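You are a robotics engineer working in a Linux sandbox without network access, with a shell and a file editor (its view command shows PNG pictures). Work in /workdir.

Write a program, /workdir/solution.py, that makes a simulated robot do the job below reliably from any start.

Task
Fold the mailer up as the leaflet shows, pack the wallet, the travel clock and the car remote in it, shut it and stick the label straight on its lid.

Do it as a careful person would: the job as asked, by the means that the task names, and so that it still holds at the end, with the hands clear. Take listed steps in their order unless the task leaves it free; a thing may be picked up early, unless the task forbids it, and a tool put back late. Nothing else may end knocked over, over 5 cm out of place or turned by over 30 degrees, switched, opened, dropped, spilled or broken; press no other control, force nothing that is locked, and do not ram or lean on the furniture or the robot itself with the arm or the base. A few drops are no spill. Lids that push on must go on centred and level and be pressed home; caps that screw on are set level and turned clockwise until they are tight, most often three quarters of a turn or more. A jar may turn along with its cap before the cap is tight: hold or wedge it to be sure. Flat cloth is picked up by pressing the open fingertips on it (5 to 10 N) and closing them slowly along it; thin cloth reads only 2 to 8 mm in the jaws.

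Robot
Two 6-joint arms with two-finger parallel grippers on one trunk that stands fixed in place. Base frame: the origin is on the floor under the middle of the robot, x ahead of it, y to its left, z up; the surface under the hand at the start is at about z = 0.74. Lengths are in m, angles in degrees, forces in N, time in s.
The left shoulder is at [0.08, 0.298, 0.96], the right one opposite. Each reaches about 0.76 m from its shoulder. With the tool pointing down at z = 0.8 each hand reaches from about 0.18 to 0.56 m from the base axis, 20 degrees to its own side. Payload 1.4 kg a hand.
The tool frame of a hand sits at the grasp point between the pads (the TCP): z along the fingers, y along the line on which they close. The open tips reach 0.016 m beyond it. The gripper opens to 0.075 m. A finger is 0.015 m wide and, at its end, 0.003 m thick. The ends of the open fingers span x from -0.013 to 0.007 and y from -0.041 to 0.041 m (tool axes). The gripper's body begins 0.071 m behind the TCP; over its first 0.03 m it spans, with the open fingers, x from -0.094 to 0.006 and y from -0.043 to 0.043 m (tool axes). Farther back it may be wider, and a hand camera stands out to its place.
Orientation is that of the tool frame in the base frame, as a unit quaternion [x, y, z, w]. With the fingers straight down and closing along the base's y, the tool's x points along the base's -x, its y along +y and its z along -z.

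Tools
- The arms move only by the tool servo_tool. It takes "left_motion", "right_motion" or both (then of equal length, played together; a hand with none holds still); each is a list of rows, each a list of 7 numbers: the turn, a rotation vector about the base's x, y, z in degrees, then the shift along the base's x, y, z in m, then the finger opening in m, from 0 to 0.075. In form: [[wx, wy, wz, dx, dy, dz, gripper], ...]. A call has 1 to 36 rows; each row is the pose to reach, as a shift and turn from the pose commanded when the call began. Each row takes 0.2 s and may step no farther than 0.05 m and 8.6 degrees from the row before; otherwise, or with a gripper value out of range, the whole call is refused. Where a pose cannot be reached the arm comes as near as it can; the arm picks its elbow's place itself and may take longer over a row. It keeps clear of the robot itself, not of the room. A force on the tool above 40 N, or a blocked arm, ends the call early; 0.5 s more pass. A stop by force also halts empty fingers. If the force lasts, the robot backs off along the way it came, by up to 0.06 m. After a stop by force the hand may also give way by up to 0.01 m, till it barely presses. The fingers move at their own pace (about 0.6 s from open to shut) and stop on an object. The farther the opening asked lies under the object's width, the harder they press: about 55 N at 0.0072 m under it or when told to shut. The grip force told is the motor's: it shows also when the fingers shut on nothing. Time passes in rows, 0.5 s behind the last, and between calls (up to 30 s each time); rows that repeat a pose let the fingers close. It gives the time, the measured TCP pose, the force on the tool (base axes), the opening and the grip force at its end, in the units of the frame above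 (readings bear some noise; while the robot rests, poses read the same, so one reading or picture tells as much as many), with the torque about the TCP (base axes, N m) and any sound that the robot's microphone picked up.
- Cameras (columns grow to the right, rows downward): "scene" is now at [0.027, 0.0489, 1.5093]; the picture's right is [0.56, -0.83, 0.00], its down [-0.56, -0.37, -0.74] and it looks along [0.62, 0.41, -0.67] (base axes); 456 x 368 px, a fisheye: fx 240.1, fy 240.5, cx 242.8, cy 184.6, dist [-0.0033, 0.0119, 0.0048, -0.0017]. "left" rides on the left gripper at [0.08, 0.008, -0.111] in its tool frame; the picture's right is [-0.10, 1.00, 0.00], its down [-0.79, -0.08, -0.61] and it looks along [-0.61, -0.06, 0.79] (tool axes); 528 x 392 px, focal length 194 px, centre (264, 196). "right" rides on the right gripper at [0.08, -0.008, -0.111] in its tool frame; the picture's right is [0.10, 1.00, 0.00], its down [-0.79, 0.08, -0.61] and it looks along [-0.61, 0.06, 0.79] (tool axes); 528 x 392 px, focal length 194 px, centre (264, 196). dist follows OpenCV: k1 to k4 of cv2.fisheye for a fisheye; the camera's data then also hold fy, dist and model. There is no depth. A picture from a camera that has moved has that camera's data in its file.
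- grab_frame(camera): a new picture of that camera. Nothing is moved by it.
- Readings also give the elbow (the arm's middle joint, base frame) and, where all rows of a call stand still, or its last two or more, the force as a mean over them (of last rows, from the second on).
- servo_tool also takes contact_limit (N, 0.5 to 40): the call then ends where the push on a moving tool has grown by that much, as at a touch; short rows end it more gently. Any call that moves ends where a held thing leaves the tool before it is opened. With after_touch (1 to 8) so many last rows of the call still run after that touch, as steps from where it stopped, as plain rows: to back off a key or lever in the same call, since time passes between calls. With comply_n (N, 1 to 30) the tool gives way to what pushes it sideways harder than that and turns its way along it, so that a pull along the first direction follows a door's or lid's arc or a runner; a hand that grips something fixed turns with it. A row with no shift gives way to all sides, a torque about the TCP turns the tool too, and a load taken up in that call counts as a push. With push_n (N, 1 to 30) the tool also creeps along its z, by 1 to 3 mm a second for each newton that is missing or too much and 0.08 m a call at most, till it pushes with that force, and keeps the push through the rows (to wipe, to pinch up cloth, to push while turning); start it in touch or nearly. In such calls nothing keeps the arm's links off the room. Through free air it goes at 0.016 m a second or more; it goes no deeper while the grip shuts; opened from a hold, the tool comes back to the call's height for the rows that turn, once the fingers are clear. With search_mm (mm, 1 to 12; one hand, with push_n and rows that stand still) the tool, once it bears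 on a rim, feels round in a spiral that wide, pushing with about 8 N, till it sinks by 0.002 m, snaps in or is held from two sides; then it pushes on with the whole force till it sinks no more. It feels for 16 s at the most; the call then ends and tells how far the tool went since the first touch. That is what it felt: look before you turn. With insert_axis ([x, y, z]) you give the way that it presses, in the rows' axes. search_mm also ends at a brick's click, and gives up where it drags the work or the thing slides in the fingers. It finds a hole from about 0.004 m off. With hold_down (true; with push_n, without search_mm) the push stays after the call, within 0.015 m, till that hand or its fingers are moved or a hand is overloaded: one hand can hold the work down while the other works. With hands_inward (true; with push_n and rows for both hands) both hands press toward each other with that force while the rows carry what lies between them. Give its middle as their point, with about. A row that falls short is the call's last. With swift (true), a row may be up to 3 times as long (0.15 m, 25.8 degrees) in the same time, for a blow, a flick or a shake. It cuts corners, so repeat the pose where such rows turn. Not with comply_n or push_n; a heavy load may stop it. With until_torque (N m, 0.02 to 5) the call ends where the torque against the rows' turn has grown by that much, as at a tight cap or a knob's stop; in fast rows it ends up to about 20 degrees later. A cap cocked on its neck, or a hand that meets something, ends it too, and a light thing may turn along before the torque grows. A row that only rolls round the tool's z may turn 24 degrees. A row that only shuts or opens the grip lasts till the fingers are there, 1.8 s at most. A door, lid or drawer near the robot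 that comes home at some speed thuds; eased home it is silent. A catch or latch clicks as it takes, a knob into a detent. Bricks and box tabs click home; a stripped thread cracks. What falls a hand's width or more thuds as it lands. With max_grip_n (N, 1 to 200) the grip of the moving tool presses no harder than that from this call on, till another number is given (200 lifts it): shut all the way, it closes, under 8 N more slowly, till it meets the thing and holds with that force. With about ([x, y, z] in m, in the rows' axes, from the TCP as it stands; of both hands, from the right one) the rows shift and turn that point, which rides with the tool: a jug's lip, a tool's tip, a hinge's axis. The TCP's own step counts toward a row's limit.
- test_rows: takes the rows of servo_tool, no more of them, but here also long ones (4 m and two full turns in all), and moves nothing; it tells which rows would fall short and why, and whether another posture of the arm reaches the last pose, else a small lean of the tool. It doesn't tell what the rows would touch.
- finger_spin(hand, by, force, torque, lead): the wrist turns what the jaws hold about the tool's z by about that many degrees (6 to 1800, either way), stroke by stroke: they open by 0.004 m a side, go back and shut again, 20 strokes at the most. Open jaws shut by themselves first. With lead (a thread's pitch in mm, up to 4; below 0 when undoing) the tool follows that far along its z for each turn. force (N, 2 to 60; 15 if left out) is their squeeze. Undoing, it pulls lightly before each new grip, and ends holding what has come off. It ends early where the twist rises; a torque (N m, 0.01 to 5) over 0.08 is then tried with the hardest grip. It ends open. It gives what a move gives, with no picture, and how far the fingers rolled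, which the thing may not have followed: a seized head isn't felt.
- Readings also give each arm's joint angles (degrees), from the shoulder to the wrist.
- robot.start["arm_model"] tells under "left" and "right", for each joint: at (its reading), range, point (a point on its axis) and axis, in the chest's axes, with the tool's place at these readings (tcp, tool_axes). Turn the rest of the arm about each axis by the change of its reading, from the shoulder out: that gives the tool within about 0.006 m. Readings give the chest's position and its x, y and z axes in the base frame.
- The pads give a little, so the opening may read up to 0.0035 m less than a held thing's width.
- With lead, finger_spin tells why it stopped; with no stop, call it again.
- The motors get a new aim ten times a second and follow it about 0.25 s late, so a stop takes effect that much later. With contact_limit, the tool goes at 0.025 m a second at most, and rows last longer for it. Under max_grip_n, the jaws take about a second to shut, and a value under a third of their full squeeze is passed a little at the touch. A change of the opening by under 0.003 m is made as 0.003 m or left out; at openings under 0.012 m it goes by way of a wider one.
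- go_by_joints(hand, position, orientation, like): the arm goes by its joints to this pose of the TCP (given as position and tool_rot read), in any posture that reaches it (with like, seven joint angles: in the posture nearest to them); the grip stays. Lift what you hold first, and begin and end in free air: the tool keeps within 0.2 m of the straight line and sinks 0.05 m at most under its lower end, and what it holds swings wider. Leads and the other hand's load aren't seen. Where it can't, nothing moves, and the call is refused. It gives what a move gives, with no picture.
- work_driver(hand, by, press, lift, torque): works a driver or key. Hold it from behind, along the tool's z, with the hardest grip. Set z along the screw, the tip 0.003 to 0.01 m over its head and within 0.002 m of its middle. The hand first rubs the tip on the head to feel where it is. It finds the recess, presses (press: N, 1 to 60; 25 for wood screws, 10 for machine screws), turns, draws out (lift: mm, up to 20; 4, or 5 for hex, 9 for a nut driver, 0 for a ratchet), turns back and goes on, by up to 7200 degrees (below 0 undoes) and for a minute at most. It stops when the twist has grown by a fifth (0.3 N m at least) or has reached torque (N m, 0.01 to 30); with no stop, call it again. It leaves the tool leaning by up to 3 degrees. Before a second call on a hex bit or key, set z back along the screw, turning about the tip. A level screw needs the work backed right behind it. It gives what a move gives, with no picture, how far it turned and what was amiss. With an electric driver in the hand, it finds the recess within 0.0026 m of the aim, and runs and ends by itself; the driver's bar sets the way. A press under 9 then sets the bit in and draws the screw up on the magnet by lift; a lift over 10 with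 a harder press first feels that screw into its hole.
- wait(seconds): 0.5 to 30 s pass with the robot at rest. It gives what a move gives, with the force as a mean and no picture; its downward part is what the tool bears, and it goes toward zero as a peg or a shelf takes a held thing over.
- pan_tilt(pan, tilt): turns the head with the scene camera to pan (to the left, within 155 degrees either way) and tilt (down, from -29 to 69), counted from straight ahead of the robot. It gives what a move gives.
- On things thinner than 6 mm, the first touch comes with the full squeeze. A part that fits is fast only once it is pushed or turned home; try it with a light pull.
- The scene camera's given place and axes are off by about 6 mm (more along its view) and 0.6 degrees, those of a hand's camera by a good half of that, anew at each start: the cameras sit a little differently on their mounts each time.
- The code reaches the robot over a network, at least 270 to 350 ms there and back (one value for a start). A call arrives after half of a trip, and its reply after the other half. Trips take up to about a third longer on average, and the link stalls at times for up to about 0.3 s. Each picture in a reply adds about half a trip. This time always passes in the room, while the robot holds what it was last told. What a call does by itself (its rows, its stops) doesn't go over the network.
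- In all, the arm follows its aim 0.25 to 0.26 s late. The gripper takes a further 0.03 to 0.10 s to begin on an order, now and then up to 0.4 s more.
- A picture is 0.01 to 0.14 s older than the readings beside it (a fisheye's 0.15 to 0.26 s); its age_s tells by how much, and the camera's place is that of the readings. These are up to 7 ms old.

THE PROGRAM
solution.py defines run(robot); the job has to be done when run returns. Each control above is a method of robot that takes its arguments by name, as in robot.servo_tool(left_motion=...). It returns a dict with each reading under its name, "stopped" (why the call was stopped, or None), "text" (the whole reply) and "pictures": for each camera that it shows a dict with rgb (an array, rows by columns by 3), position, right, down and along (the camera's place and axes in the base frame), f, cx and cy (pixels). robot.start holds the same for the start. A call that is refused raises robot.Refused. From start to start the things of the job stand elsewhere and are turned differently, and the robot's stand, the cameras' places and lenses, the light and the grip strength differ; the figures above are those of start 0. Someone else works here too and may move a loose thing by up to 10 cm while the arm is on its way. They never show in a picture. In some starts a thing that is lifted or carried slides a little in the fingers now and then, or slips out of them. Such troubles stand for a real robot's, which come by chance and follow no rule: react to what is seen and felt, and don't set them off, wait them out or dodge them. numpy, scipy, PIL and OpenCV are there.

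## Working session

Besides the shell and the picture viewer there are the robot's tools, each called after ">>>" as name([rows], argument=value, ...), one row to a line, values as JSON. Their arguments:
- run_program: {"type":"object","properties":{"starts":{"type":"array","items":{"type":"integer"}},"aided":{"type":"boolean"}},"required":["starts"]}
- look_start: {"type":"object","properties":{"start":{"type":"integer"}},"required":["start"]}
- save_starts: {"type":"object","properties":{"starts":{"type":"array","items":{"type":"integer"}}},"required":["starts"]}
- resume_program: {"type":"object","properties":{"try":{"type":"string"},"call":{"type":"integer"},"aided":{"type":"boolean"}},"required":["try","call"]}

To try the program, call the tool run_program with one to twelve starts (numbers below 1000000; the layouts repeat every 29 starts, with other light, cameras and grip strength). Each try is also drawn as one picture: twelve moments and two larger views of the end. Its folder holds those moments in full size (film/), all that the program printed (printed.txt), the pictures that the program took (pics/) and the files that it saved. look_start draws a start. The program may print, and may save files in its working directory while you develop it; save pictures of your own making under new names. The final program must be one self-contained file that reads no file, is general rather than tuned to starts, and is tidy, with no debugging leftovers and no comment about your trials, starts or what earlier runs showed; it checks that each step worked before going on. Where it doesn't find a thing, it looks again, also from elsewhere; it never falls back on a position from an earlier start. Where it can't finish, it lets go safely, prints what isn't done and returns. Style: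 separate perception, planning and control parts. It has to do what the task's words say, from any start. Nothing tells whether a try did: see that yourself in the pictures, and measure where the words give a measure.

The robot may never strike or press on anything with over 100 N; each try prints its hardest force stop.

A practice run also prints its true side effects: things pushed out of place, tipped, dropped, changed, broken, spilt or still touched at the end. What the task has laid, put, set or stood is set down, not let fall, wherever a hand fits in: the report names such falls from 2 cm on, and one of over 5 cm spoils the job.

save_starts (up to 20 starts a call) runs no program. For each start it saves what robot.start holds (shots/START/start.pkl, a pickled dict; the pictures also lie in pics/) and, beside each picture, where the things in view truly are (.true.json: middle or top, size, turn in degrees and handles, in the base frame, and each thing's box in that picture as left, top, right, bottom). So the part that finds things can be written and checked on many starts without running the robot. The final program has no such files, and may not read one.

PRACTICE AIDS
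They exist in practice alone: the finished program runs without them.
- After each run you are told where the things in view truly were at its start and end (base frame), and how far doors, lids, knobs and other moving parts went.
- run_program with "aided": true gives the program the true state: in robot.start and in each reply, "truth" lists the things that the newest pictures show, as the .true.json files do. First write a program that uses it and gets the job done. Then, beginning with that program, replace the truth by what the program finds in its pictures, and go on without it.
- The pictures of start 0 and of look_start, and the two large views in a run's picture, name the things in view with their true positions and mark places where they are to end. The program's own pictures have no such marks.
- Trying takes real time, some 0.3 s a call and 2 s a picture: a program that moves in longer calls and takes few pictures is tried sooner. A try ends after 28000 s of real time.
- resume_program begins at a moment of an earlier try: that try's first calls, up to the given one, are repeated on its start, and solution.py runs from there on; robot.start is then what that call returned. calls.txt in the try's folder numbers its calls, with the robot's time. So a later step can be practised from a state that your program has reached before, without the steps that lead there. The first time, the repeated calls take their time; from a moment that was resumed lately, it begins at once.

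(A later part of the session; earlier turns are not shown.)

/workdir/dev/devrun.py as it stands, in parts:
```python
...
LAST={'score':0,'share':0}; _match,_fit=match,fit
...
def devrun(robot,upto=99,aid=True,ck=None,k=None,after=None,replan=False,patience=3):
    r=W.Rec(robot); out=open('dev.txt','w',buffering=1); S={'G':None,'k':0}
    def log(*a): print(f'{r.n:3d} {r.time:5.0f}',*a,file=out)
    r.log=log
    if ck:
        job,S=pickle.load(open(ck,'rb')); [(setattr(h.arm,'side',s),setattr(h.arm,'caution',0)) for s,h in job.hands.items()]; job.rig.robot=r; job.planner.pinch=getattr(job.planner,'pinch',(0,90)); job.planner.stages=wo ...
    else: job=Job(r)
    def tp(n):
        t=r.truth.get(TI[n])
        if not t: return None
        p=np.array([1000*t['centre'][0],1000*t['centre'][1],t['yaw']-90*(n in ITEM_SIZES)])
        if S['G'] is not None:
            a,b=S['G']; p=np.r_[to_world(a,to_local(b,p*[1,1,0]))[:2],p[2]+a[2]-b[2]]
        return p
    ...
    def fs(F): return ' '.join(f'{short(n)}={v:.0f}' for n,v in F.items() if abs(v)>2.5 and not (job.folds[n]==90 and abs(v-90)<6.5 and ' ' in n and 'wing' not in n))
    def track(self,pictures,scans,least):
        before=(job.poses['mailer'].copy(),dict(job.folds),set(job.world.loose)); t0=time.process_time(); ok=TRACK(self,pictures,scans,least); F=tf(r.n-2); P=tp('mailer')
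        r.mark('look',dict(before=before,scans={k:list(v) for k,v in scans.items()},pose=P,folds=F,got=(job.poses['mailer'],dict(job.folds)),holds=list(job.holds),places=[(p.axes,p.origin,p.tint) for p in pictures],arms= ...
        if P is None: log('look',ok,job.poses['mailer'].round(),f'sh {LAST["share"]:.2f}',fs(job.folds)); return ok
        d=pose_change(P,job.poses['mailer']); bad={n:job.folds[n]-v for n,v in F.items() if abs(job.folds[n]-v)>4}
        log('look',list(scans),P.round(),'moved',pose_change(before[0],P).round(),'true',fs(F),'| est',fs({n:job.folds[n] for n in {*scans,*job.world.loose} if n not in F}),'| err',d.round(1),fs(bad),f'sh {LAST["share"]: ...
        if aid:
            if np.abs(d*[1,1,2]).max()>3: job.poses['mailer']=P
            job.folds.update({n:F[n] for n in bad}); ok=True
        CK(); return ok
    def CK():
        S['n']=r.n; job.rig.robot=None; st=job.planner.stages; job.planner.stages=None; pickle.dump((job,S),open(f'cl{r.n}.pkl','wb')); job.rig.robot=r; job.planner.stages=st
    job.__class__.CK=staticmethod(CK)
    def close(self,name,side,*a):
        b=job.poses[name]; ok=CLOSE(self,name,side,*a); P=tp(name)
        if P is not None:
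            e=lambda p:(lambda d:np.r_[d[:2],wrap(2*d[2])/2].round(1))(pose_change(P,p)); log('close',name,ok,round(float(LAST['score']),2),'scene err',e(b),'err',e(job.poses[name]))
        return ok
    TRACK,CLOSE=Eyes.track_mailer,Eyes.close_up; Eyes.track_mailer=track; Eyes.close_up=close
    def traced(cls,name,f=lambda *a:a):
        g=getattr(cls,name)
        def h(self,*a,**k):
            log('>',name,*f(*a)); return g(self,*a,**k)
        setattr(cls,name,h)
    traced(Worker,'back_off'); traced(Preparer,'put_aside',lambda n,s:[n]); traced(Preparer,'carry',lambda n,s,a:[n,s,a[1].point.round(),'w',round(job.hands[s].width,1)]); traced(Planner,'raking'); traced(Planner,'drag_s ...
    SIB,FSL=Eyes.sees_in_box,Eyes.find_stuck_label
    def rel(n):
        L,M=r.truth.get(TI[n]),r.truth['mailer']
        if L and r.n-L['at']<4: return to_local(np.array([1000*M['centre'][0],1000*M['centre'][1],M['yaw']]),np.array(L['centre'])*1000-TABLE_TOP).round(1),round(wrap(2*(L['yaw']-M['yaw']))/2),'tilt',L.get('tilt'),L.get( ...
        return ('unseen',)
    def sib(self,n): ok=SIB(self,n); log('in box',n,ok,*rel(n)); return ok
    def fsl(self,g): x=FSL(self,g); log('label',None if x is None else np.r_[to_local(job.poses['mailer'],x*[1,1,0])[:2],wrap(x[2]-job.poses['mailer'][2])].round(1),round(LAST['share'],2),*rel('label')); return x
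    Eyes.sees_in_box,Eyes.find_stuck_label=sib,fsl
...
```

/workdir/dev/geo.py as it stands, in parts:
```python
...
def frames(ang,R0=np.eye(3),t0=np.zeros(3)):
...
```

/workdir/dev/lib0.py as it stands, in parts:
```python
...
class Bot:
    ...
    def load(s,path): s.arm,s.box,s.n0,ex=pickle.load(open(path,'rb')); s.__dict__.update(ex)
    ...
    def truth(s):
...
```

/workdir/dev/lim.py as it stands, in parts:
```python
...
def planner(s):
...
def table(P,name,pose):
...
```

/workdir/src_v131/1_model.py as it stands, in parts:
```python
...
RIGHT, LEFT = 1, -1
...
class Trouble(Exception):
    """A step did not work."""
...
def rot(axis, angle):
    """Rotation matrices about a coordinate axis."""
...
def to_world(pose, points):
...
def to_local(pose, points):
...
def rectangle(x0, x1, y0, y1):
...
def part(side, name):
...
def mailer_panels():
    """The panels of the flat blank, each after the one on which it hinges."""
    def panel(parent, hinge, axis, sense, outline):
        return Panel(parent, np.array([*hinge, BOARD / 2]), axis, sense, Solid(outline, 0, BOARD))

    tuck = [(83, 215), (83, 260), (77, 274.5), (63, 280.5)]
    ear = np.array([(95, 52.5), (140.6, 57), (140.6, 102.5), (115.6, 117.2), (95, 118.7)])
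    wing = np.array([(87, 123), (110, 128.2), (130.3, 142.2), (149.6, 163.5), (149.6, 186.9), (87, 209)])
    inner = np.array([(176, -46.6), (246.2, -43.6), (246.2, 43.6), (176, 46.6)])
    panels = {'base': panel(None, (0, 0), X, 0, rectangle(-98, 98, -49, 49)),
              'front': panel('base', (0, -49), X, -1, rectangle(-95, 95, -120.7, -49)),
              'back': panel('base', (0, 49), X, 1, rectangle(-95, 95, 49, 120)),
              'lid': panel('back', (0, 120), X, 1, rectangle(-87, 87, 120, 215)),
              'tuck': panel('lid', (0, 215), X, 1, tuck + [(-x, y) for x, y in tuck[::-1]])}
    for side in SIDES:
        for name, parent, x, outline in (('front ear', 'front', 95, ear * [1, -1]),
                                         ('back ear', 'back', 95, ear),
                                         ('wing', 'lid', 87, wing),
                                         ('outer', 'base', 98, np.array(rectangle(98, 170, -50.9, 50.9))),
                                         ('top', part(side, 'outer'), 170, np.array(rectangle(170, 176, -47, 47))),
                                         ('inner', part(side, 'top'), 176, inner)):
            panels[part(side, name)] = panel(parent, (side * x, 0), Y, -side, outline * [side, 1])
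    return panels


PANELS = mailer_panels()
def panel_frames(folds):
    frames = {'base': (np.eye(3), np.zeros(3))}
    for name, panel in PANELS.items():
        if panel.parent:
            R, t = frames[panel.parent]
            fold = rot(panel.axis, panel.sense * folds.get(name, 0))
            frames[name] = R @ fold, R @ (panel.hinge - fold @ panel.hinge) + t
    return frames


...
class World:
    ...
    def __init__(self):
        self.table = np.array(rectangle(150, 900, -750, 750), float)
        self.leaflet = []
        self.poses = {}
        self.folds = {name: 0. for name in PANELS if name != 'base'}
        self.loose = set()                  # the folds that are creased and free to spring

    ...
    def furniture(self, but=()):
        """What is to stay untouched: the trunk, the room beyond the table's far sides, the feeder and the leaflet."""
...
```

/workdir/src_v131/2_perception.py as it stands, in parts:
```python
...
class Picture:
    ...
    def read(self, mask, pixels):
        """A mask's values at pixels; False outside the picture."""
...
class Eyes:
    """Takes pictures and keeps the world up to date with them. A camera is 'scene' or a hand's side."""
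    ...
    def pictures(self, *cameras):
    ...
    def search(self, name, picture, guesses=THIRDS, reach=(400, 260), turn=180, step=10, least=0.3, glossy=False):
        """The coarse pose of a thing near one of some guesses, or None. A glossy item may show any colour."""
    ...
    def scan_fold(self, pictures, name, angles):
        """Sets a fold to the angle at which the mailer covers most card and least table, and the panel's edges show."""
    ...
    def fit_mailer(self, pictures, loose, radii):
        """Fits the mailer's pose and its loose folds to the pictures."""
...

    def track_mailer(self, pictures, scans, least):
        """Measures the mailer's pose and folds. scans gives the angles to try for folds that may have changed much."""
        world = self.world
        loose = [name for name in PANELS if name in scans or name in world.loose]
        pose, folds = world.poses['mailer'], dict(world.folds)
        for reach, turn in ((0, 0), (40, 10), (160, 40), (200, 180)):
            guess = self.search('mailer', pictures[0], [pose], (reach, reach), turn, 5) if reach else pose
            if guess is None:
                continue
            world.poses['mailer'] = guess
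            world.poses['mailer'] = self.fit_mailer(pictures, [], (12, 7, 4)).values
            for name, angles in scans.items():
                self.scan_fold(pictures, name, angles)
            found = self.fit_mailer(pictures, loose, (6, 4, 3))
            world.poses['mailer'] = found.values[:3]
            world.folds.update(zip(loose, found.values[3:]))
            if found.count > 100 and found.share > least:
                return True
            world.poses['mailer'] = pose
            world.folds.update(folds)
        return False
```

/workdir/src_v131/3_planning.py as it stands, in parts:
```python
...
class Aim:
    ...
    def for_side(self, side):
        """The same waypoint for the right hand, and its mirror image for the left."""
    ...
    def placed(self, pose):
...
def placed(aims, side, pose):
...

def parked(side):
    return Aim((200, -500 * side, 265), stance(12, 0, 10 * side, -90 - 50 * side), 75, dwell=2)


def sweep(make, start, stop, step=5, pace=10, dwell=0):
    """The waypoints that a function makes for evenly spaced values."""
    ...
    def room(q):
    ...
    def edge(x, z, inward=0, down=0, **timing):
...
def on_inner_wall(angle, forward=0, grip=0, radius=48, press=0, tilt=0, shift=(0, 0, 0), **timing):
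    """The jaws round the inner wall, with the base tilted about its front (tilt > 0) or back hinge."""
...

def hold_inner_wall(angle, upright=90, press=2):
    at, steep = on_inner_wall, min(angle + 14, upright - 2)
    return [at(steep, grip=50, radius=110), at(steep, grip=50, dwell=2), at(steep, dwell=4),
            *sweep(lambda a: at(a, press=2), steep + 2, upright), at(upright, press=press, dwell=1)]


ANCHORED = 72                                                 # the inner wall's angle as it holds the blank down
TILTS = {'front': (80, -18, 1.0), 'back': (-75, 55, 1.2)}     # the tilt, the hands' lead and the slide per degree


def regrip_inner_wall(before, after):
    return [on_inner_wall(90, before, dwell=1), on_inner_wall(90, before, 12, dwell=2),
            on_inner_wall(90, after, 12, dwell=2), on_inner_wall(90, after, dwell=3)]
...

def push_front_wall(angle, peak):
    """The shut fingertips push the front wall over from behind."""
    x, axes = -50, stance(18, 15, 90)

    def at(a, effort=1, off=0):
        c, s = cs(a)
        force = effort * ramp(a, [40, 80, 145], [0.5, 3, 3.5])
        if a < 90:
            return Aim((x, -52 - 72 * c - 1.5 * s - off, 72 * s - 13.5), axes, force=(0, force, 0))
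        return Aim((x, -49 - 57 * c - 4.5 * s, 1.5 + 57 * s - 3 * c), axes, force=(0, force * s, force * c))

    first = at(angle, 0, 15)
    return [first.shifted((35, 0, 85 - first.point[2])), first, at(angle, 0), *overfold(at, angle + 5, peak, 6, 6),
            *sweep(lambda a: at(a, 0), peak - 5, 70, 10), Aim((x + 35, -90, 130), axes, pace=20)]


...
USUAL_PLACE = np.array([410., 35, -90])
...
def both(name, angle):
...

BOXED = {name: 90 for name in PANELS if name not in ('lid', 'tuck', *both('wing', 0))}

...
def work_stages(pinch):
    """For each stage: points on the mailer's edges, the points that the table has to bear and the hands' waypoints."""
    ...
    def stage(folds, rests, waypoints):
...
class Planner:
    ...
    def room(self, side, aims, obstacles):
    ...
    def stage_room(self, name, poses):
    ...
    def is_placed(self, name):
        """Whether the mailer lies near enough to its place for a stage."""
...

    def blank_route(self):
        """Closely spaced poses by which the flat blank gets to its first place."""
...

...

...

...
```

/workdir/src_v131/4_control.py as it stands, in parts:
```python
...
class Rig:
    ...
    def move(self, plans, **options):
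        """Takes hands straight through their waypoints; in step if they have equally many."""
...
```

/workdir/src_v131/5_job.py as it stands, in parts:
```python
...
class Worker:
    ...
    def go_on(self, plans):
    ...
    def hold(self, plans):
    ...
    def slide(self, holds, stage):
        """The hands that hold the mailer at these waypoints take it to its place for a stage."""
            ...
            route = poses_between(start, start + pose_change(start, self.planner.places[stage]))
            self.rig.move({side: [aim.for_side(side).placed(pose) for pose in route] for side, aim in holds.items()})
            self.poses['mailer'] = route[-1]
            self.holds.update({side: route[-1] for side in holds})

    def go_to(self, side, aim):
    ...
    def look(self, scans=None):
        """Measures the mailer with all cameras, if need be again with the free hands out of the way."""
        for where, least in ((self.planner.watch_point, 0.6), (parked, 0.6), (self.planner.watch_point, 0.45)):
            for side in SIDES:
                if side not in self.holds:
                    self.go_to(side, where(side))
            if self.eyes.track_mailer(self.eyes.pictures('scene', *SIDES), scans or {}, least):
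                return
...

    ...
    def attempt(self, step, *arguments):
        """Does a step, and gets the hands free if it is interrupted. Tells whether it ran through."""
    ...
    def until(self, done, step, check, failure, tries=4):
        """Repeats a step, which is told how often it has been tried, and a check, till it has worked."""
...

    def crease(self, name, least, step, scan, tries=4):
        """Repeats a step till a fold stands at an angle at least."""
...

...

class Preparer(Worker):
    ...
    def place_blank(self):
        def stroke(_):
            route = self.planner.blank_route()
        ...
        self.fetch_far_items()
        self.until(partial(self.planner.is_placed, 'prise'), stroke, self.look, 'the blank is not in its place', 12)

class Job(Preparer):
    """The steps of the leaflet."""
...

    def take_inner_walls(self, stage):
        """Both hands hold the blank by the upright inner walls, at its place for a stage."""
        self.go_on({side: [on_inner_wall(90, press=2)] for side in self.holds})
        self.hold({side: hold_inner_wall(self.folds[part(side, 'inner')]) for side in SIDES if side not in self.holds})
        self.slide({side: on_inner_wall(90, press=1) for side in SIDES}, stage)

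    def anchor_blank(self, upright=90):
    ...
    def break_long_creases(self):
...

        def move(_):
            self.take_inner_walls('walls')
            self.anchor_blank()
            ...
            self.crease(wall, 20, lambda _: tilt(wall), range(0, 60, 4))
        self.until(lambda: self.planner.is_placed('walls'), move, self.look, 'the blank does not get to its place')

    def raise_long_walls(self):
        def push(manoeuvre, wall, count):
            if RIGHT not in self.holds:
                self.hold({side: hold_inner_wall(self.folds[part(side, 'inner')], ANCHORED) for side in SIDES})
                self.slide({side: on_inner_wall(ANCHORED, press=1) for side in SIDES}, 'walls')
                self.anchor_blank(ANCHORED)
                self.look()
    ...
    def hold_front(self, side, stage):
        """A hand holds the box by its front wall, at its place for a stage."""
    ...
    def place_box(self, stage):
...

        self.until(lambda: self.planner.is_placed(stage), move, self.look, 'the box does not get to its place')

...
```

```bash
cd /workdir; cat dev/ld.py; cat dev/q99.py | head -30; cat > dev/q131.py <<'E'
import sys,pickle,types,numpy as np
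sys.path.insert(0,'/workdir/dev')
m=types.ModuleType('sol'); exec(''.join(open(f'/workdir/src/{f}').read() for f in ['1_model.py','2_perception.py','3_planning.py','4_control.py','5_job.py']),m.__dict__); sys.modules['sol']=m
for v in list(m.__dict__.values()):
    if isinstance(v,type) and v.__module__=='builtins': 
        try: v.__module__='sol'
        except TypeError: pass
from sol import *
np.set_printoptions(suppress=True,precision=1,linewidth=200)
job,S=pickle.load(open('/workdir/runs/133_start131/cl177.pkl','rb'))
P=job.planner; P.stages=work_stages(P.pinch)
print(P.places, job.poses)
pl=P.places['walls']
for dyaw in(-3,0,3,6):
    print('dyaw',dyaw)
    for dy in(-10,0,10):
        poses=np.array([pl+[dx,dy,dyaw] for dx in range(-20,31,5)])
        print(dy,P.stage_room('walls',poses))
for n in P.places: print(n,P.places[n],P.stage_room(n,P.places[n][None]))
E
python dev/q131.py
```

```text
import sys,glob,pickle,time; sys.path.insert(0,'/workdir/dev')
for _f in sorted(glob.glob('/workdir/src/[0-9]*.py')): exec(compile(open(_f).read(),_f,'exec'))
np.set_printoptions(suppress=True,precision=2,linewidth=200)
from view import sheet, runlog, pics
from util import camR, truth, load
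def overlay(p,shape,scale=2,col=(255,255,0),im=None):
    if im is None: im=cv2.resize(np.clip(p.rgb,0,255).astype(np.uint8),None,fx=scale,fy=scale,interpolation=cv2.INTER_CUBIC)
    o,l,u,n=p.silhouette(shape)
    for a in u: cv2.circle(im,tuple((((a+.5)*scale-.5)*8).astype(int)),5,col,-1,cv2.LINE_AA,3)
    return im
NOARMS=(np.zeros((0,3)),np.zeros(0))
import wrap as W
def logof(n,start=None):
    return W.read(sorted(glob.glob(f'/workdir/runs/{int(n):03d}_start{"*" if start is None else start}/log.bin'))[0])
def grabs(log):
    """(call, camera, shot, hands' motors, widths)"""
    H={s:Hand(s) for s in SIDES}; out=[]
    for i,n,k,r in log:
        if n=='mark': continue
        if 'left_position' in r:
            for h in H.values(): h.read(r)
        if n=='grab_frame':
            c=k['camera']; out.append((i,{'left':LEFT,'right':RIGHT}.get(c,c),r['pictures'][c],{s:H[s].motors for s in SIDES},{s:H[s].width for s in SIDES}))
    return out
def picture_of(g,cal,tint=None):
    i,c,shot,m,w=g; arms=[np.concatenate(x) for x in zip(*(cal.arm(s).spheres(cal.arm(s).from_motors(m[s]),w[s]) for s in SIDES))]
    if c=='scene':
        state=camR(shot),1000*np.array(shot['position'])-TABLE_TOP; place=cal.scene(*state)
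    else: state=m[c]; place=cal.arm(c).camera(cal.arm(c).from_motors(state))
    return Picture(shot,*place,arms,tint),state
def alltruth(s):
    return {n:np.array([1000*t['centre'][0],1000*t['centre'][1],t['yaw']]) for n,t in truth(s%29).items() if 'yaw' in t and 'centre' in t}
import types
_m=types.ModuleType('sol'); _m.__dict__.update(globals()); sys.modules['sol']=_m
def job_of(run,start,k):
    job=pickle.load(open(glob.glob(f'/workdir/runs/{int(run):03d}_start{start}/ck{k}.pkl')[0],'rb'))[0]
    for s,h in job.hands.items(): h.arm.side=s; h.arm.caution=0
    return job
import sys,json,cv2,glob,numpy as np
sys.path.insert(0,'/workdir'); import solution as S
d='/workdir/runs/129_start99/pics/'
def pic(n,tint=None):
    j=json.load(open(d+n+'.json')); j['rgb']=cv2.imread(d+n+'.png')[...,::-1]
    u,_,v=np.linalg.svd(np.array([j['right'],j['down'],j['along']]).T)
    return S.Picture(j,u@v,1000*np.array(j['position'])-S.TABLE_TOP,[np.zeros((0,3)),np.zeros(0)],tint)
names=lambda c:[f.split('/')[-1][:-4] for f in sorted(glob.glob(d+f'*_{c}.png'))]
print(names('right')[:3],names('scene')[:3])
tr=pic(names('right')[1]).tint; ts=pic(names('scene')[1]).tint
w=S.World(); e=S.Eyes(None,w); p=pic('407_scene',ts); w.table=S.find_table(p); w.poses['label']=w.poses['feeder']=e.find_feeder(p)
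om=S.match
def m(*a):
    r=om(*a); m.last=r; return r
S.match=m
ims=[]
for s,h in ((407,409),(411,413),(415,417),(419,421),(423,425),(435,437)):
    p=pic(f'{s}_scene',ts); c=e.search('remote',p,least=0.35); f=e.find_item('remote',p)
    q=pic(f'{h}_right',tr); g=e.search('remote',q,[f],(24,24),15,5,0.,glossy=True); sc=m.last[0]; r=e.refine('remote',[q],g,(7,4,3),(5,5,5)).values
    print(s,'coarse',c.round(),'scene',f.round(),'hand (uncalibrated)',g.round(),round(float(sc),2),r.round())
    im=q.rgb.copy(); im[q.layers['thing']]=im[q.layers['thing']]*0.5+[100,0,0]
    for pose,col in ((f,(0,255,0)),(r,(255,255,0))):
        for u in q.project(S.edge_points(w.shape('remote',pose),1)): im[int(u[1]),int(u[0])]=col
    ims.append(cv2.resize(im[40:220,140:420].astype(np.uint8)[...,::-1],None,fx=2,fy=2,interpolation=cv2.INTER_NEAREST))
cv2.imwrite('/workdir/v/a.png',np.vstack([np.hstack(ims[:3]),np.hstack(ims[3:])]))
{'prise': array([380.,  35., -98.]), 'front': array([380.,  35., -98.]), 'back': array([380.,  35., -98.]), 'walls': array([410.,  75., -74.]), 'right': array([380.,  75., -82.]), 'left': array([380.,  -5., -98.]), 'pack': array([425.,  35., -90.]), 'shut': array([410.,  35., -90.])} {'mailer': array([422.5,  76. , -73.3]), 'label': array([ 503.4, -269.4,  -85.5]), 'feeder': array([ 503.4, -269.4,  -85.5]), 'wallet': array([421.1, 427.4, -42.1]), 'clock': array([311.2, 445.1, -35. ]), 'remote': array([ 342.8, -425.7,   37.2])}
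dyaw -3
-10 [13.9 16.9 16.4 16.  15.1 12.8 11.3 10.6 10.   7.   4.3]
0 [13.9 17.3 21.  23.9 19.4 15.  10.7  6.5  2.6 -1.1 -4.3]
10 [ 13.9  17.3  21.   20.6  15.9  11.3   6.6   2.1  -2.3  -6.5 -10.4]
dyaw 0
-10 [11.  15.7 16.9 15.2 14.3 13.9 13.5 13.1 12.7 12.3  8.1]
0 [11.  15.7 19.4 23.4 24.  23.9 23.5 21.2 16.7 12.1  7.2]
10 [11.  15.7 19.4 23.4 24.  24.  23.8 19.1 14.4  9.8  5.3]
dyaw 3
-10 [ 8.5 13.2 18.  17.9 17.5 15.5 10.6  5.7  0.8 -2.6 -2.4]
0 [ 8.5 13.2 18.  22.2 19.3 14.5  9.6  4.7 -0.2 -1.  -1. ]
10 [ 8.5 13.2 18.  22.2 18.1 13.2  8.4  3.5 -1.  -1.  -1. ]
dyaw 6
-10 [ 6.5 11.2 13.3  8.4  3.6 -6.  -5.9 -5.7 -5.6 -5.4 -5.3]
0 [ 6.5 11.2 12.1  7.3  2.4 -4.2 -4.1 -3.9 -3.8 -3.7 -3.5]
10 [ 6.5 11.2 10.8  5.9  1.  -2.4 -2.3 -2.2 -2.1 -1.9 -1.8]
prise [380.  35. -98.] [24.]
front [380.  35. -98.] [18.8]
back [380.  35. -98.] [24.]
walls [410.  75. -74.] [24.]
right [380.  75. -82.] [23.7]
left [380.  -5. -98.] [23.7]
pack [425.  35. -90.] [24.]
shut [410.  35. -90.] [15.4]
```

```bash
cd /workdir; cat > dev/e131.py <<'E'
def sub(f,a,b):
    p=f'/workdir/src/{f}'; s=open(p).read(); assert s.count(a)==1,(f,a,s.count(a)); open(p,'w').write(s.replace(a,b))
M,P,L,C,J='1_model.py','2_perception.py','3_planning.py','4_control.py','5_job.py'
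sub(M,'''    """The panels of the flat blank, each after the one on which it hinges."""''',
      '''    """The panels of the flat blank, each after the one on which it hinges. The base can rock on its back edge."""''')
sub(M,"""panel(None, (0, 0), X, 0, rectangle(-98, 98, -49, 49))""","""panel(None, (0, 49), X, -1, rectangle(-98, 98, -49, 49))""")
sub(M,'''    frames = {'base': (np.eye(3), np.zeros(3))}
    for name, panel in PANELS.items():
        if panel.parent:
            R, t = frames[panel.parent]
            fold = rot(panel.axis, panel.sense * folds.get(name, 0))
            frames[name] = R @ fold, R @ (panel.hinge - fold @ panel.hinge) + t
''','''    frames = {}
    for name, panel in PANELS.items():
        R, t = frames.get(panel.parent, (np.eye(3), np.zeros(3)))
        fold = rot(panel.axis, panel.sense * folds.get(name, 0))
        frames[name] = R @ fold, R @ (panel.hinge - fold @ panel.hinge) + t
''')
sub(M,"self.folds = {name: 0. for name in PANELS if name != 'base'}","self.folds = dict.fromkeys(PANELS, 0.)")
sub(L,"if name not in ('lid', 'tuck', *both('wing', 0))}","if name not in ('base', 'lid', 'tuck', *both('wing', 0))}")
s=open('/workdir/src/'+P).read(); i=s.index('    def track_mailer(')
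open('/workdir/src/'+P,'w').write(s[:i]+'''    def match_mailer(self, pictures, scans, reach, turn):
        """Brings the mailer's pose and folds in line with the pictures. Gives the share of its outline that fits."""
        world = self.world
        guess = world.poses['mailer']
        if reach and (guess := self.search('mailer', pictures[0], [guess], (reach, reach), turn, 5)) is None:
            return 0
        world.poses['mailer'] = guess
        world.poses['mailer'] = self.fit_mailer(pictures, [], (12, 7, 4)).values
        for name, angles in scans.items():
            self.scan_fold(pictures, name, angles)
        moving = {*scans, *world.loose, *(('base', 'back') if world.folds['base'] else ())}
        loose = [name for name in PANELS if name in moving]
        found = self.fit_mailer(pictures, loose, (6, 4, 3))
        world.poses['mailer'] = found.values[:3]
        world.folds.update(zip(loose, found.values[3:]))
        return found.share if found.count > 100 else 0

    def track_mailer(self, pictures, scans, least, may_rock):
        """Measures the mailer's pose and folds. scans gives the angles to try for folds that may have changed much.

        A blank that may rock lies either on its base or, with the base tilted up, on its back wall and lid.
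        """
        world = self.world
        pose, folds = world.poses['mailer'], dict(world.folds)
        lies = [{'base': 0}] + [{'base': tilt, 'back': tilt} for tilt in range(20, 60, 8) if may_rock]
        for reach, turn in ((0, 0), (40, 10), (160, 40), (200, 180)):
            matches = []
            for lie in lies:
                world.folds.update(lie)
                share = self.match_mailer(pictures, scans, reach, turn)
                matches.append((share, world.poses['mailer'], dict(world.folds)))
                world.poses['mailer'] = pose
                world.folds.update(folds)
            share, best_pose, best_folds = max(matches, key=lambda found: found[0])
            if share > least:
                world.poses['mailer'] = best_pose
                world.folds.update(best_folds)
                return True
        return False
''')
sub(L,'''def parked(side):''','''def carried(pose, start, end):
    """Where a pose gets to with the motion that takes one pose to another."""
    return np.r_[to_world(end, to_local(start, pose * [1, 1, 0]))[:2], pose[2] + end[2] - start[2]]


def parked(side):''')
sub(L,'''def hold_inner_wall(angle, upright=90, press=2):
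    at, steep = on_inner_wall, min(angle + 14, upright - 2)
    return [at(steep, grip=50, radius=110), at(steep, grip=50, dwell=2), at(steep, dwell=4),
            *sweep(lambda a: at(a, press=2), steep + 2, upright), at(upright, press=press, dwell=1)]
''','''def hold_inner_wall(angle, upright=90, press=2):
    at, steep = on_inner_wall, min(angle + 14, upright - 2)
    return [at(steep, grip=50, radius=110), at(steep, grip=50, dwell=2), at(steep, dwell=4),
            *sweep(lambda a: at(a, press=2), steep + 2, upright), at(upright, press=press, dwell=1)]


def level_base(angle, tilt):
    """The jaws take the inner wall of a blank that has rocked back, and bring its base down on the table."""
    at, steep = partial(on_inner_wall, forward=tilt, tilt=-tilt), min(angle + 14, 88)
    return [at(steep, grip=50, radius=110), at(steep, grip=50, dwell=2), at(steep, dwell=4),
            *sweep(at, steep + 2, 90), *sweep(lambda t: at(90, press=2, tilt=t), -tilt, 0)]
''')
sub(L,'''    def blank_route(self):''','''    def make_do(self, name):
        """Takes the place where the mailer lies as that for a stage, if it has any room."""
        pose = self.world.poses['mailer']
        if self.stage_room(name, pose[None])[0] <= 0:
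            raise Trouble('the mailer does not get to its place')
        self.places[name] = pose

    def blank_route(self):''')
sub(J,'''            self.rig.move({side: [aim.for_side(side).placed(pose) for pose in route] for side, aim in holds.items()})
            self.poses['mailer'] = route[-1]
            self.holds.update({side: route[-1] for side in holds})
''','''            routes = {side: [carried(self.holds[side], start, pose) for pose in route] for side in holds}
            self.rig.move({side: [holds[side].for_side(side).placed(pose) for pose in routes[side]] for side in holds})
            self.poses['mailer'] = route[-1]
            self.holds.update({side: routes[side][-1] for side in holds})
''')
sub(J,'''        """Measures the mailer with all cameras, if need be again with the free hands out of the way."""
''','''        """Measures the mailer with all cameras, if need be again with the free hands out of the way."""
        may_rock = not self.holds and 'front' in self.world.loose and self.folds['back'] < 60
''')
sub(J,"scans or {}, least):","scans or {}, least, may_rock):")
sub(J,'''    def crease(self, name, least''','''    def bring(self, stage, move, tries=3):
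        """Repeats a move till the mailer lies at its place for a stage, or as near to it as it will go."""
        for _ in range(tries):
            if self.planner.is_placed(stage):
                return
            self.attempt(move)
            self.look()
        self.planner.make_do(stage)

    def crease(self, name, least''')
sub(J,"        def stroke(_):","        def stroke():")
sub(J,"self.until(partial(self.planner.is_placed, 'prise'), stroke, self.look, 'the blank is not in its place', 12)","self.bring('prise', stroke, 12)")
sub(J,'''    def take_inner_walls(self, stage):
        """Both hands hold the blank by the upright inner walls, at its place for a stage."""
        self.go_on({side: [on_inner_wall(90, press=2)] for side in self.holds})
        self.hold({side: hold_inner_wall(self.folds[part(side, 'inner')]) for side in SIDES if side not in self.holds})
        self.slide({side: on_inner_wall(90, press=1) for side in SIDES}, stage)
''','''    def take_inner_walls(self, stage, upright=90):
        """Both hands hold the blank by the inner walls, level and at its place for a stage."""
        if tilt := self.folds['base']:
            self.hold({side: level_base(self.folds[part(side, 'inner')], tilt) for side in SIDES})
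            self.folds['base'] = 0
            for side in SIDES:
                self.go_on({side: regrip_inner_wall(tilt, 0)})
        self.go_on({side: [on_inner_wall(upright, press=2)] for side in self.holds})
        self.hold({side: hold_inner_wall(self.folds[part(side, 'inner')], upright)
                   for side in SIDES if side not in self.holds})
        self.slide({side: on_inner_wall(upright, press=1) for side in SIDES}, stage)
''')
sub(J,'''        def move(_):
            self.take_inner_walls('walls')''','''        def move():
            self.take_inner_walls('walls')''')
sub(J,"self.until(lambda: self.planner.is_placed('walls'), move, self.look, 'the blank does not get to its place')","self.bring('walls', move)")
sub(J,'''                self.hold({side: hold_inner_wall(self.folds[part(side, 'inner')], ANCHORED) for side in SIDES})
                self.slide({side: on_inner_wall(ANCHORED, press=1) for side in SIDES}, 'walls')
''','''                self.take_inner_walls('walls', ANCHORED)
''')
sub(J,'''        def move(_):
            self.hold_front(LEFT, stage)''','''        def move():
            self.hold_front(LEFT, stage)''')
sub(J,"self.until(lambda: self.planner.is_placed(stage), move, self.look, 'the box does not get to its place')","self.bring(stage, move, 4)")
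E
python dev/e131.py
python - <<'E'
s=open('/workdir/dev/devrun.py').read()
s=s.replace("def track(self,pictures,scans,least):","def track(self,pictures,scans,least,rock):").replace("ok=TRACK(self,pictures,scans,least);","ok=TRACK(self,pictures,scans,least,rock); rock and log('   base',round(job.folds['base']),'true tilt',r.truth.get('mailer',{}).get('tilt'));")
s=s.replace("job.rig.robot=r; job.planner.pinch=","job.folds.setdefault('base',0.); job.rig.robot=r; job.planner.pinch=")
open('/workdir/dev/devrun.py','w').write(s)
E
cat > dev/q131.py <<'E'
exec(open('/workdir/dev/ld.py').read())
job,S=pickle.load(open('/workdir/runs/133_start131/cl177.pkl','rb'))
P=job.planner
F=job.world.furniture()
for pose in [P.places['back'],P.places['walls'],USUAL_PLACE,np.array([350,35,-90.]),np.array([470,35,-90.])]:
  for tilt in (22,32,45):
    out=[]
    for lead in (0,10,20,tilt):
        at=partial(on_inner_wall,forward=lead,tilt=-tilt)
        aims=[at(70,grip=50,radius=110),at(70,grip=50),at(90),at(90,tilt=0)]
        out.append([round(float(P.room(s,placed(aims,s,pose),F))) for s in SIDES])
    print(pose,tilt,out)
E
python dev/q131.py
```

```text
[380.  35. -98.] 22 [[4, -56], [6, 16], [18, 55], [21, 56]]
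[380.  35. -98.] 32 [[-7, -74], [-2, -53], [1, -1], [20, 54]]
[380.  35. -98.] 45 [[-86, -98], [-51, -76], [-7, -55], [20, 35]]
[410.  75. -74.] 22 [[-48, 38], [-24, 56], [-1, 60], [-1, 58]]
[410.  75. -74.] 32 [[-69, -16], [-46, 26], [-21, 47], [-1, 47]]
[410.  75. -74.] 45 [[-95, -91], [-72, -63], [-48, -2], [-1, 39]]
[410.  35. -90.] 22 [[-23, -36], [-8, 29], [7, 55], [9, 56]]
[410.  35. -90.] 32 [[-65, -71], [-42, -49], [-3, 14], [10, 55]]
[410.  35. -90.] 45 [[-90, -95], [-68, -73], [-45, -51], [10, 43]]
[350.  35. -90.] 22 [[5, 22], [14, 56], [20, 44], [23, 42]]
[350.  35. -90.] 32 [[-28, -38], [2, 12], [10, 44], [22, 30]]
[350.  35. -90.] 45 [[-90, -95], [-69, -75], [-10, -20], [21, 21]]
[470.  35. -90.] 22 [[-42, -48], [-18, -25], [0, 16], [1, 24]]
[470.  35. -90.] 32 [[-63, -69], [-40, -46], [-16, -22], [2, 6]]
[470.  35. -90.] 45 [[-90, -94], [-67, -72], [-43, -48], [-1, -1]]
```

```bash
cd /workdir; cat > dev/q131.py <<'E'
exec(open('/workdir/dev/ld.py').read())
job,S=pickle.load(open('/workdir/runs/133_start131/cl177.pkl','rb'))
P=job.planner
F=job.world.furniture()
for pose in [P.places['back'],P.places['walls'],np.array([470,35,-90.])]:
  for tilt in (25,35):
    for lead in (tilt,tilt+10,tilt+20):
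        at=partial(on_inner_wall,forward=lead,tilt=-tilt)
        aims=[at(70,grip=50,radius=110),at(70,grip=50),at(90),at(90,tilt=0)]
        print(pose,tilt,lead,[[round(float(P.room(s,placed([a],s,pose),F))) for a in aims] for s in SIDES])
E
python dev/q131.py
```

```text
[380.  35. -98.] 25 25 [[60, 21, 54, 45], [55, 56, 56, 64]]
[380.  35. -98.] 25 35 [[63, 37, 60, 34], [60, 60, 60, 65]]
[380.  35. -98.] 25 45 [[64, 54, 62, 28], [63, 63, 63, 66]]
[380.  35. -98.] 35 35 [[54, 19, 52, 34], [51, 55, 55, 65]]
[380.  35. -98.] 35 45 [[58, 36, 59, 28], [58, 60, 59, 66]]
[380.  35. -98.] 35 55 [[59, 53, 61, 27], [62, 63, 62, 58]]
[410.  75. -74.] 25 25 [[-1, 30, 12, 56], [63, 63, 61, 54]]
[410.  75. -74.] 25 35 [[34, 46, 48, 58], [66, 65, 64, 44]]
[410.  75. -74.] 25 45 [[54, 46, 53, 59], [67, 66, 65, 39]]
[410.  75. -74.] 35 35 [[-1, 19, 0, 58], [62, 62, 60, 44]]
[410.  75. -74.] 35 45 [[16, 48, 41, 59], [65, 65, 63, 39]]
[410.  75. -74.] 35 55 [[51, 52, 52, 59], [66, 66, 65, 37]]
[470.  35. -90.] 25 25 [[18, 2, 24, 53], [19, 49, 37, 61]]
[470.  35. -90.] 25 35 [[18, 3, 49, 55], [54, 55, 54, 62]]
[470.  35. -90.] 25 45 [[18, 4, 54, 56], [59, 59, 58, 63]]
[470.  35. -90.] 35 35 [[4, 2, 12, 55], [1, 44, 25, 62]]
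[470.  35. -90.] 35 45 [[17, 3, 48, 56], [41, 54, 52, 63]]
[470.  35. -90.] 35 55 [[17, 5, 53, 57], [57, 58, 57, 62]]
```

```bash
cd /workdir; cat > dev/e132.py <<'E'
exec(open('/workdir/dev/e131.py').read().split('sub(M,')[0])
old='''def level_base(angle, tilt):
    """The jaws take the inner wall of a blank that has rocked back, and bring its base down on the table."""
    at, steep = partial(on_inner_wall, forward=tilt, tilt=-tilt), min(angle + 14, 88)
    return [at(steep, grip=50, radius=110), at(steep, grip=50, dwell=2), at(steep, dwell=4),
            *sweep(at, steep + 2, 90), *sweep(lambda t: at(90, press=2, tilt=t), -tilt, 0)]


'''
sub(L,old,'')
sub(L,'def push_front_wall(',old.replace('forward=tilt,',"forward=TILTS['back'][1],")+'def push_front_wall(')
sub(J,"regrip_inner_wall(tilt, 0)","regrip_inner_wall(TILTS['back'][1], 0)")
E
python dev/e132.py
cat > dev/x_rock.py <<'E'
def rock(job,r,log):
    pass
_tiw=Job.raise_long_walls
def _rlw(self):
    if not getattr(self,'_hit',0):
        self._hit=1; raise Trouble('forced')
    _tiw(self)
Job.raise_long_walls=_rlw
E
bash dev/mk.sh "upto=6,aid=False,ck='/workdir/runs/133_start131/cl167.pkl'" dev/x_rock.py; grep -n "^167 " runs/133_start131/calls.txt
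```

```text
167:167 453.5 s grab_frame
```

>>> resume_program(try="133_start131", call=167, aided=true)

```text
start 131: the program ran to its end; ended at 703 s after 88 calls; force stops 0; side effects: none; picture: runs/134_start131/film.png
truly, at the start (base frame, m): mailer middle [0.346, 0.007, 0.741], turned -93.0 degrees; wallet middle [0.241, 0.212, 0.748], turned -102.0 degrees; mailer inside top [0.35, 0.007, 0.743], turned -93.0 degrees; travel clock middle [0.315, 0.443, 0.748], turned -124.0 degrees; car remote middle [0.22, -0.339, 0.748], turned 77.0 degrees; label middle [0.51, -0.266, 0.815], turned -85.0 degrees; mailer left wall top middle [0.355, 0.179, 0.741], turned to -0.0 degrees (shut 90.0, open 0.0); mailer right outer wall middle [0.34, -0.127, 0.741], turned to -0.0 degrees (shut 90.0, open 0.0); mailer right wall top middle [0.338, -0.166, 0.741], turned to -0.0 degrees (shut 90.0, open 0.0); mailer left inner wall middle [0.357, 0.217, 0.741], turned to -0.0 degrees (shut 90.0, open 0.0); mailer left outer wall middle [0.353, 0.141, 0.741], turned to -0.0 degrees (shut 90.0, open 0.0); mailer right front ear middle [0.258, -0.105, 0.741], turned to -0.0 degrees (shut 90.0, open 0.0); mailer right inner wall middle [0.336, -0.204, 0.741], turned to -0.0 degrees (shut 90.0, open 0.0); mailer left front ear middle [0.269, 0.127, 0.741], turned to -0.0 degrees (shut 90.0, open 0.0); mailer left back ear middle [0.435, 0.119, 0.741], turned to 0.0 degrees (shut 90.0, open 0.0); mailer right back ear middle [0.423, -0.114, 0.741], turned to 0.0 degrees (shut 90.0, open 0.0)
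truly, at the end (base frame, m): mailer middle [0.405, 0.081, 0.742], turned -78.0 degrees; wallet middle [0.427, 0.429, 0.748], turned -131.0 degrees; mailer inside top [0.409, 0.082, 0.743], turned -78.0 degrees; travel clock middle [0.315, 0.443, 0.748], turned -124.0 degrees; car remote middle [0.349, -0.421, 0.748], turned 126.0 degrees; label middle [0.51, -0.266, 0.815], turned -85.0 degrees; mailer left inner wall middle [0.363, 0.272, 0.77], turned to 55.7 degrees (shut 90.0, open 0.0); mailer left wall top middle [0.368, 0.25, 0.742], turned to 0.6 degrees (shut 90.0, open 0.0); mailer left lid wing middle [0.442, 0.205, 0.858], turned to 0.1 degrees (shut 90.0, open 0.0); mailer left front ear middle [0.329, 0.184, 0.776], turned to -1.0 degrees (shut 90.0, open 0.0); mailer left outer wall middle [0.376, 0.212, 0.742], turned to -0.5 degrees (shut 90.0, open 0.0); mailer left back ear middle [0.434, 0.207, 0.775], turned to -1.3 degrees (shut 90.0, open 0.0)
truly, parts that move: mailer left wall top turns from 90 (shut) to 0 (open) degrees: -0 at the start, -0 to 14.7 on the way, 0.6 at the end; mailer right outer wall turns from 90 (shut) to 0 (open) degrees: -0 at the start, -2.5 to 4.5 on the way, -0.1 at the end; mailer right wall top turns from 90 (shut) to 0 (open) degrees: -0 at the start, -1.1 to 14.7 on the way, 0.1 at the end; mailer left inner wall turns from 90 (shut) to 0 (open) degrees: -0 at the start, -0 to 88.5 on the way, 55.7 at the end; mailer left outer wall turns from 90 (shut) to 0 (open) degrees: -0 at the start, -2.5 to 4 on the way, -0.5 at the end; mailer right front ear turns from 90 (shut) to 0 (open) degrees: -0 at the start, -13.4 to -0 on the way, -1 at the end; mailer right inner wall turns from 90 (shut) to 0 (open) degrees: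 -0 at the start, -0 to 87.8 on the way, 56.3 at the end; mailer left front ear turns from 90 (shut) to 0 (open) degrees: -0 at the start, -13.4 to -0 on the way, -1 at the end
OK 703
```

```bash
cd /workdir; cut -c1-260 runs/134_start131/dev.txt
```

```text
167   454 == 4 break the long creases
174   470 look [] [391.  29. -95.] moved [ 5. -3.  0.] true li=56 fr=33 ba=26 | est ri=69 | err [-5.5  2.7 -0.3]  sh 0.14 0.6s LOST
178   478 look [] [391.  29. -95.] moved [ 5. -3.  0.] true ri=56 li=56 | est fr=34 ba=25 | err [-5.5  2.7 -0.3] ri=13 sh 0.22 0.5s LOST
182   485 look [] [391.  29. -95.] moved [ 5. -3.  0.] true li=56 fr=33 ba=26 | est ri=69 | err [-5.5  2.7 -0.3]  sh 0.14 0.6s LOST
182   485    INTERRUPTED the mailer is not to be made out
182   485 > back_off
186   491    base 27 true tilt 27
186   491 look [] [391.  29. -95.] moved [ 5. -3.  0.] true ri=56 li=56 fr=33 | est ba=27 | err [-6.2  1.5 -0.2]  sh 0.48 0.5s 
194   513    base 27 true tilt 27
194   513 look [] [391.  29. -95.] moved [ 6. -1.  0.] true ri=56 li=56 fr=33 | est ba=27 | err [-6.7  1.3 -0.2]  sh 0.49 0.5s 
207   556 look [] [408.  73. -74.] moved [-2. -2.  0.] true ri=72 li=56 fr=33 | est ba=27 | err [0.5 1.7 0.1]  sh 0.85 0.1s 
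207   556 == 5 raise the long walls
207   556    INTERRUPTED forced
207   556 > back_off
212   565    base 26 true tilt 26
212   565 look [] [403.  79. -77.] moved [-6.  4. -3.] true ri=56 li=56 fr=33 | est ba=26 | err [-4.2 -1.1 -0.4]  sh 0.51 0.5s 
224   604 look [] [397.  78. -77.] moved [-2.  0.  0.] true ri=72 li=56 | est fr=32 ba=28 | err [ 0.9  1.8 -0. ]  sh 0.87 0.1s 
227   623    trim [1.5] > [1.5] F 1.3>1.3 ri=72 rbe=-4 li=18 > ri=72 rbe=-4 li=18
233   644 look ['back'] [397.  78. -77.] moved [-1. -2.  0.] true ri=72 li=56 | est ba=81 fr=32 li=6 | err [-0.1  0.7 -0.2]  sh 0.76 0.1s 
239   664    trim [8.5] > [5.1] F 3.5>8.0 ri=72 rfe=-4 lfe=-4 fr=138 ba=81 li=7 > ri=72 rfe=-11 lfe=-11 fr=142 ba=81 li=7
245   680 look ['front'] [401.  80. -78.] moved [ 4.  1. -1.] true ri=71 li=56 | est ba=79 li=8 fr=85 | err [ 0.1  0.7 -0.4] ri=-4 sh 0.78 0.1s 
250   690 look [] [399.  79. -78.] moved [-2. -2.  0.] true ri=56 li=56 | est fr=85 li=9 ba=79 | err [0.4 1.3 0.1]  sh 0.86 0.1s 
250   690 > back_off
253   690 end ri=56 rfe=-1 rbe=-1 li=56 lt=1 rw=0 lo=-0 lfe=-1 lbe=-1 lw=0 [361.2  30.6  75. ] -7 tilt 0 [0.815, 0.816]
255   703 END OK
```

```bash
cd /workdir; python - <<'E'
s=open('/workdir/dev/devrun.py').read()
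s=s.replace("    TRACK,CLOSE=Eyes.track_mailer","    MM=Eyes.match_mailer; SH=[]\n    def mm(self,*a): x=MM(self,*a); SH.append(x); LAST['share']=max(SH); return x\n    Eyes.match_mailer=mm\n    TRACK,CLOSE=Eyes.track_mailer")
s=s.replace("t0=time.process_time(); ok=TRACK","t0=time.process_time(); SH.clear(); ok=TRACK")
s=s.replace("traced(Worker,'back_off');","traced(Worker,'back_off'); traced(Planner,'make_do');")
open('/workdir/dev/devrun.py','w').write(s)
E
bash dev/mk.sh "aid=False,patience=20"; df -h /workdir | tail -1; du -sh runs
```

```text
/dev/vda        252G   17G   65G  21% /
15G	runs
```

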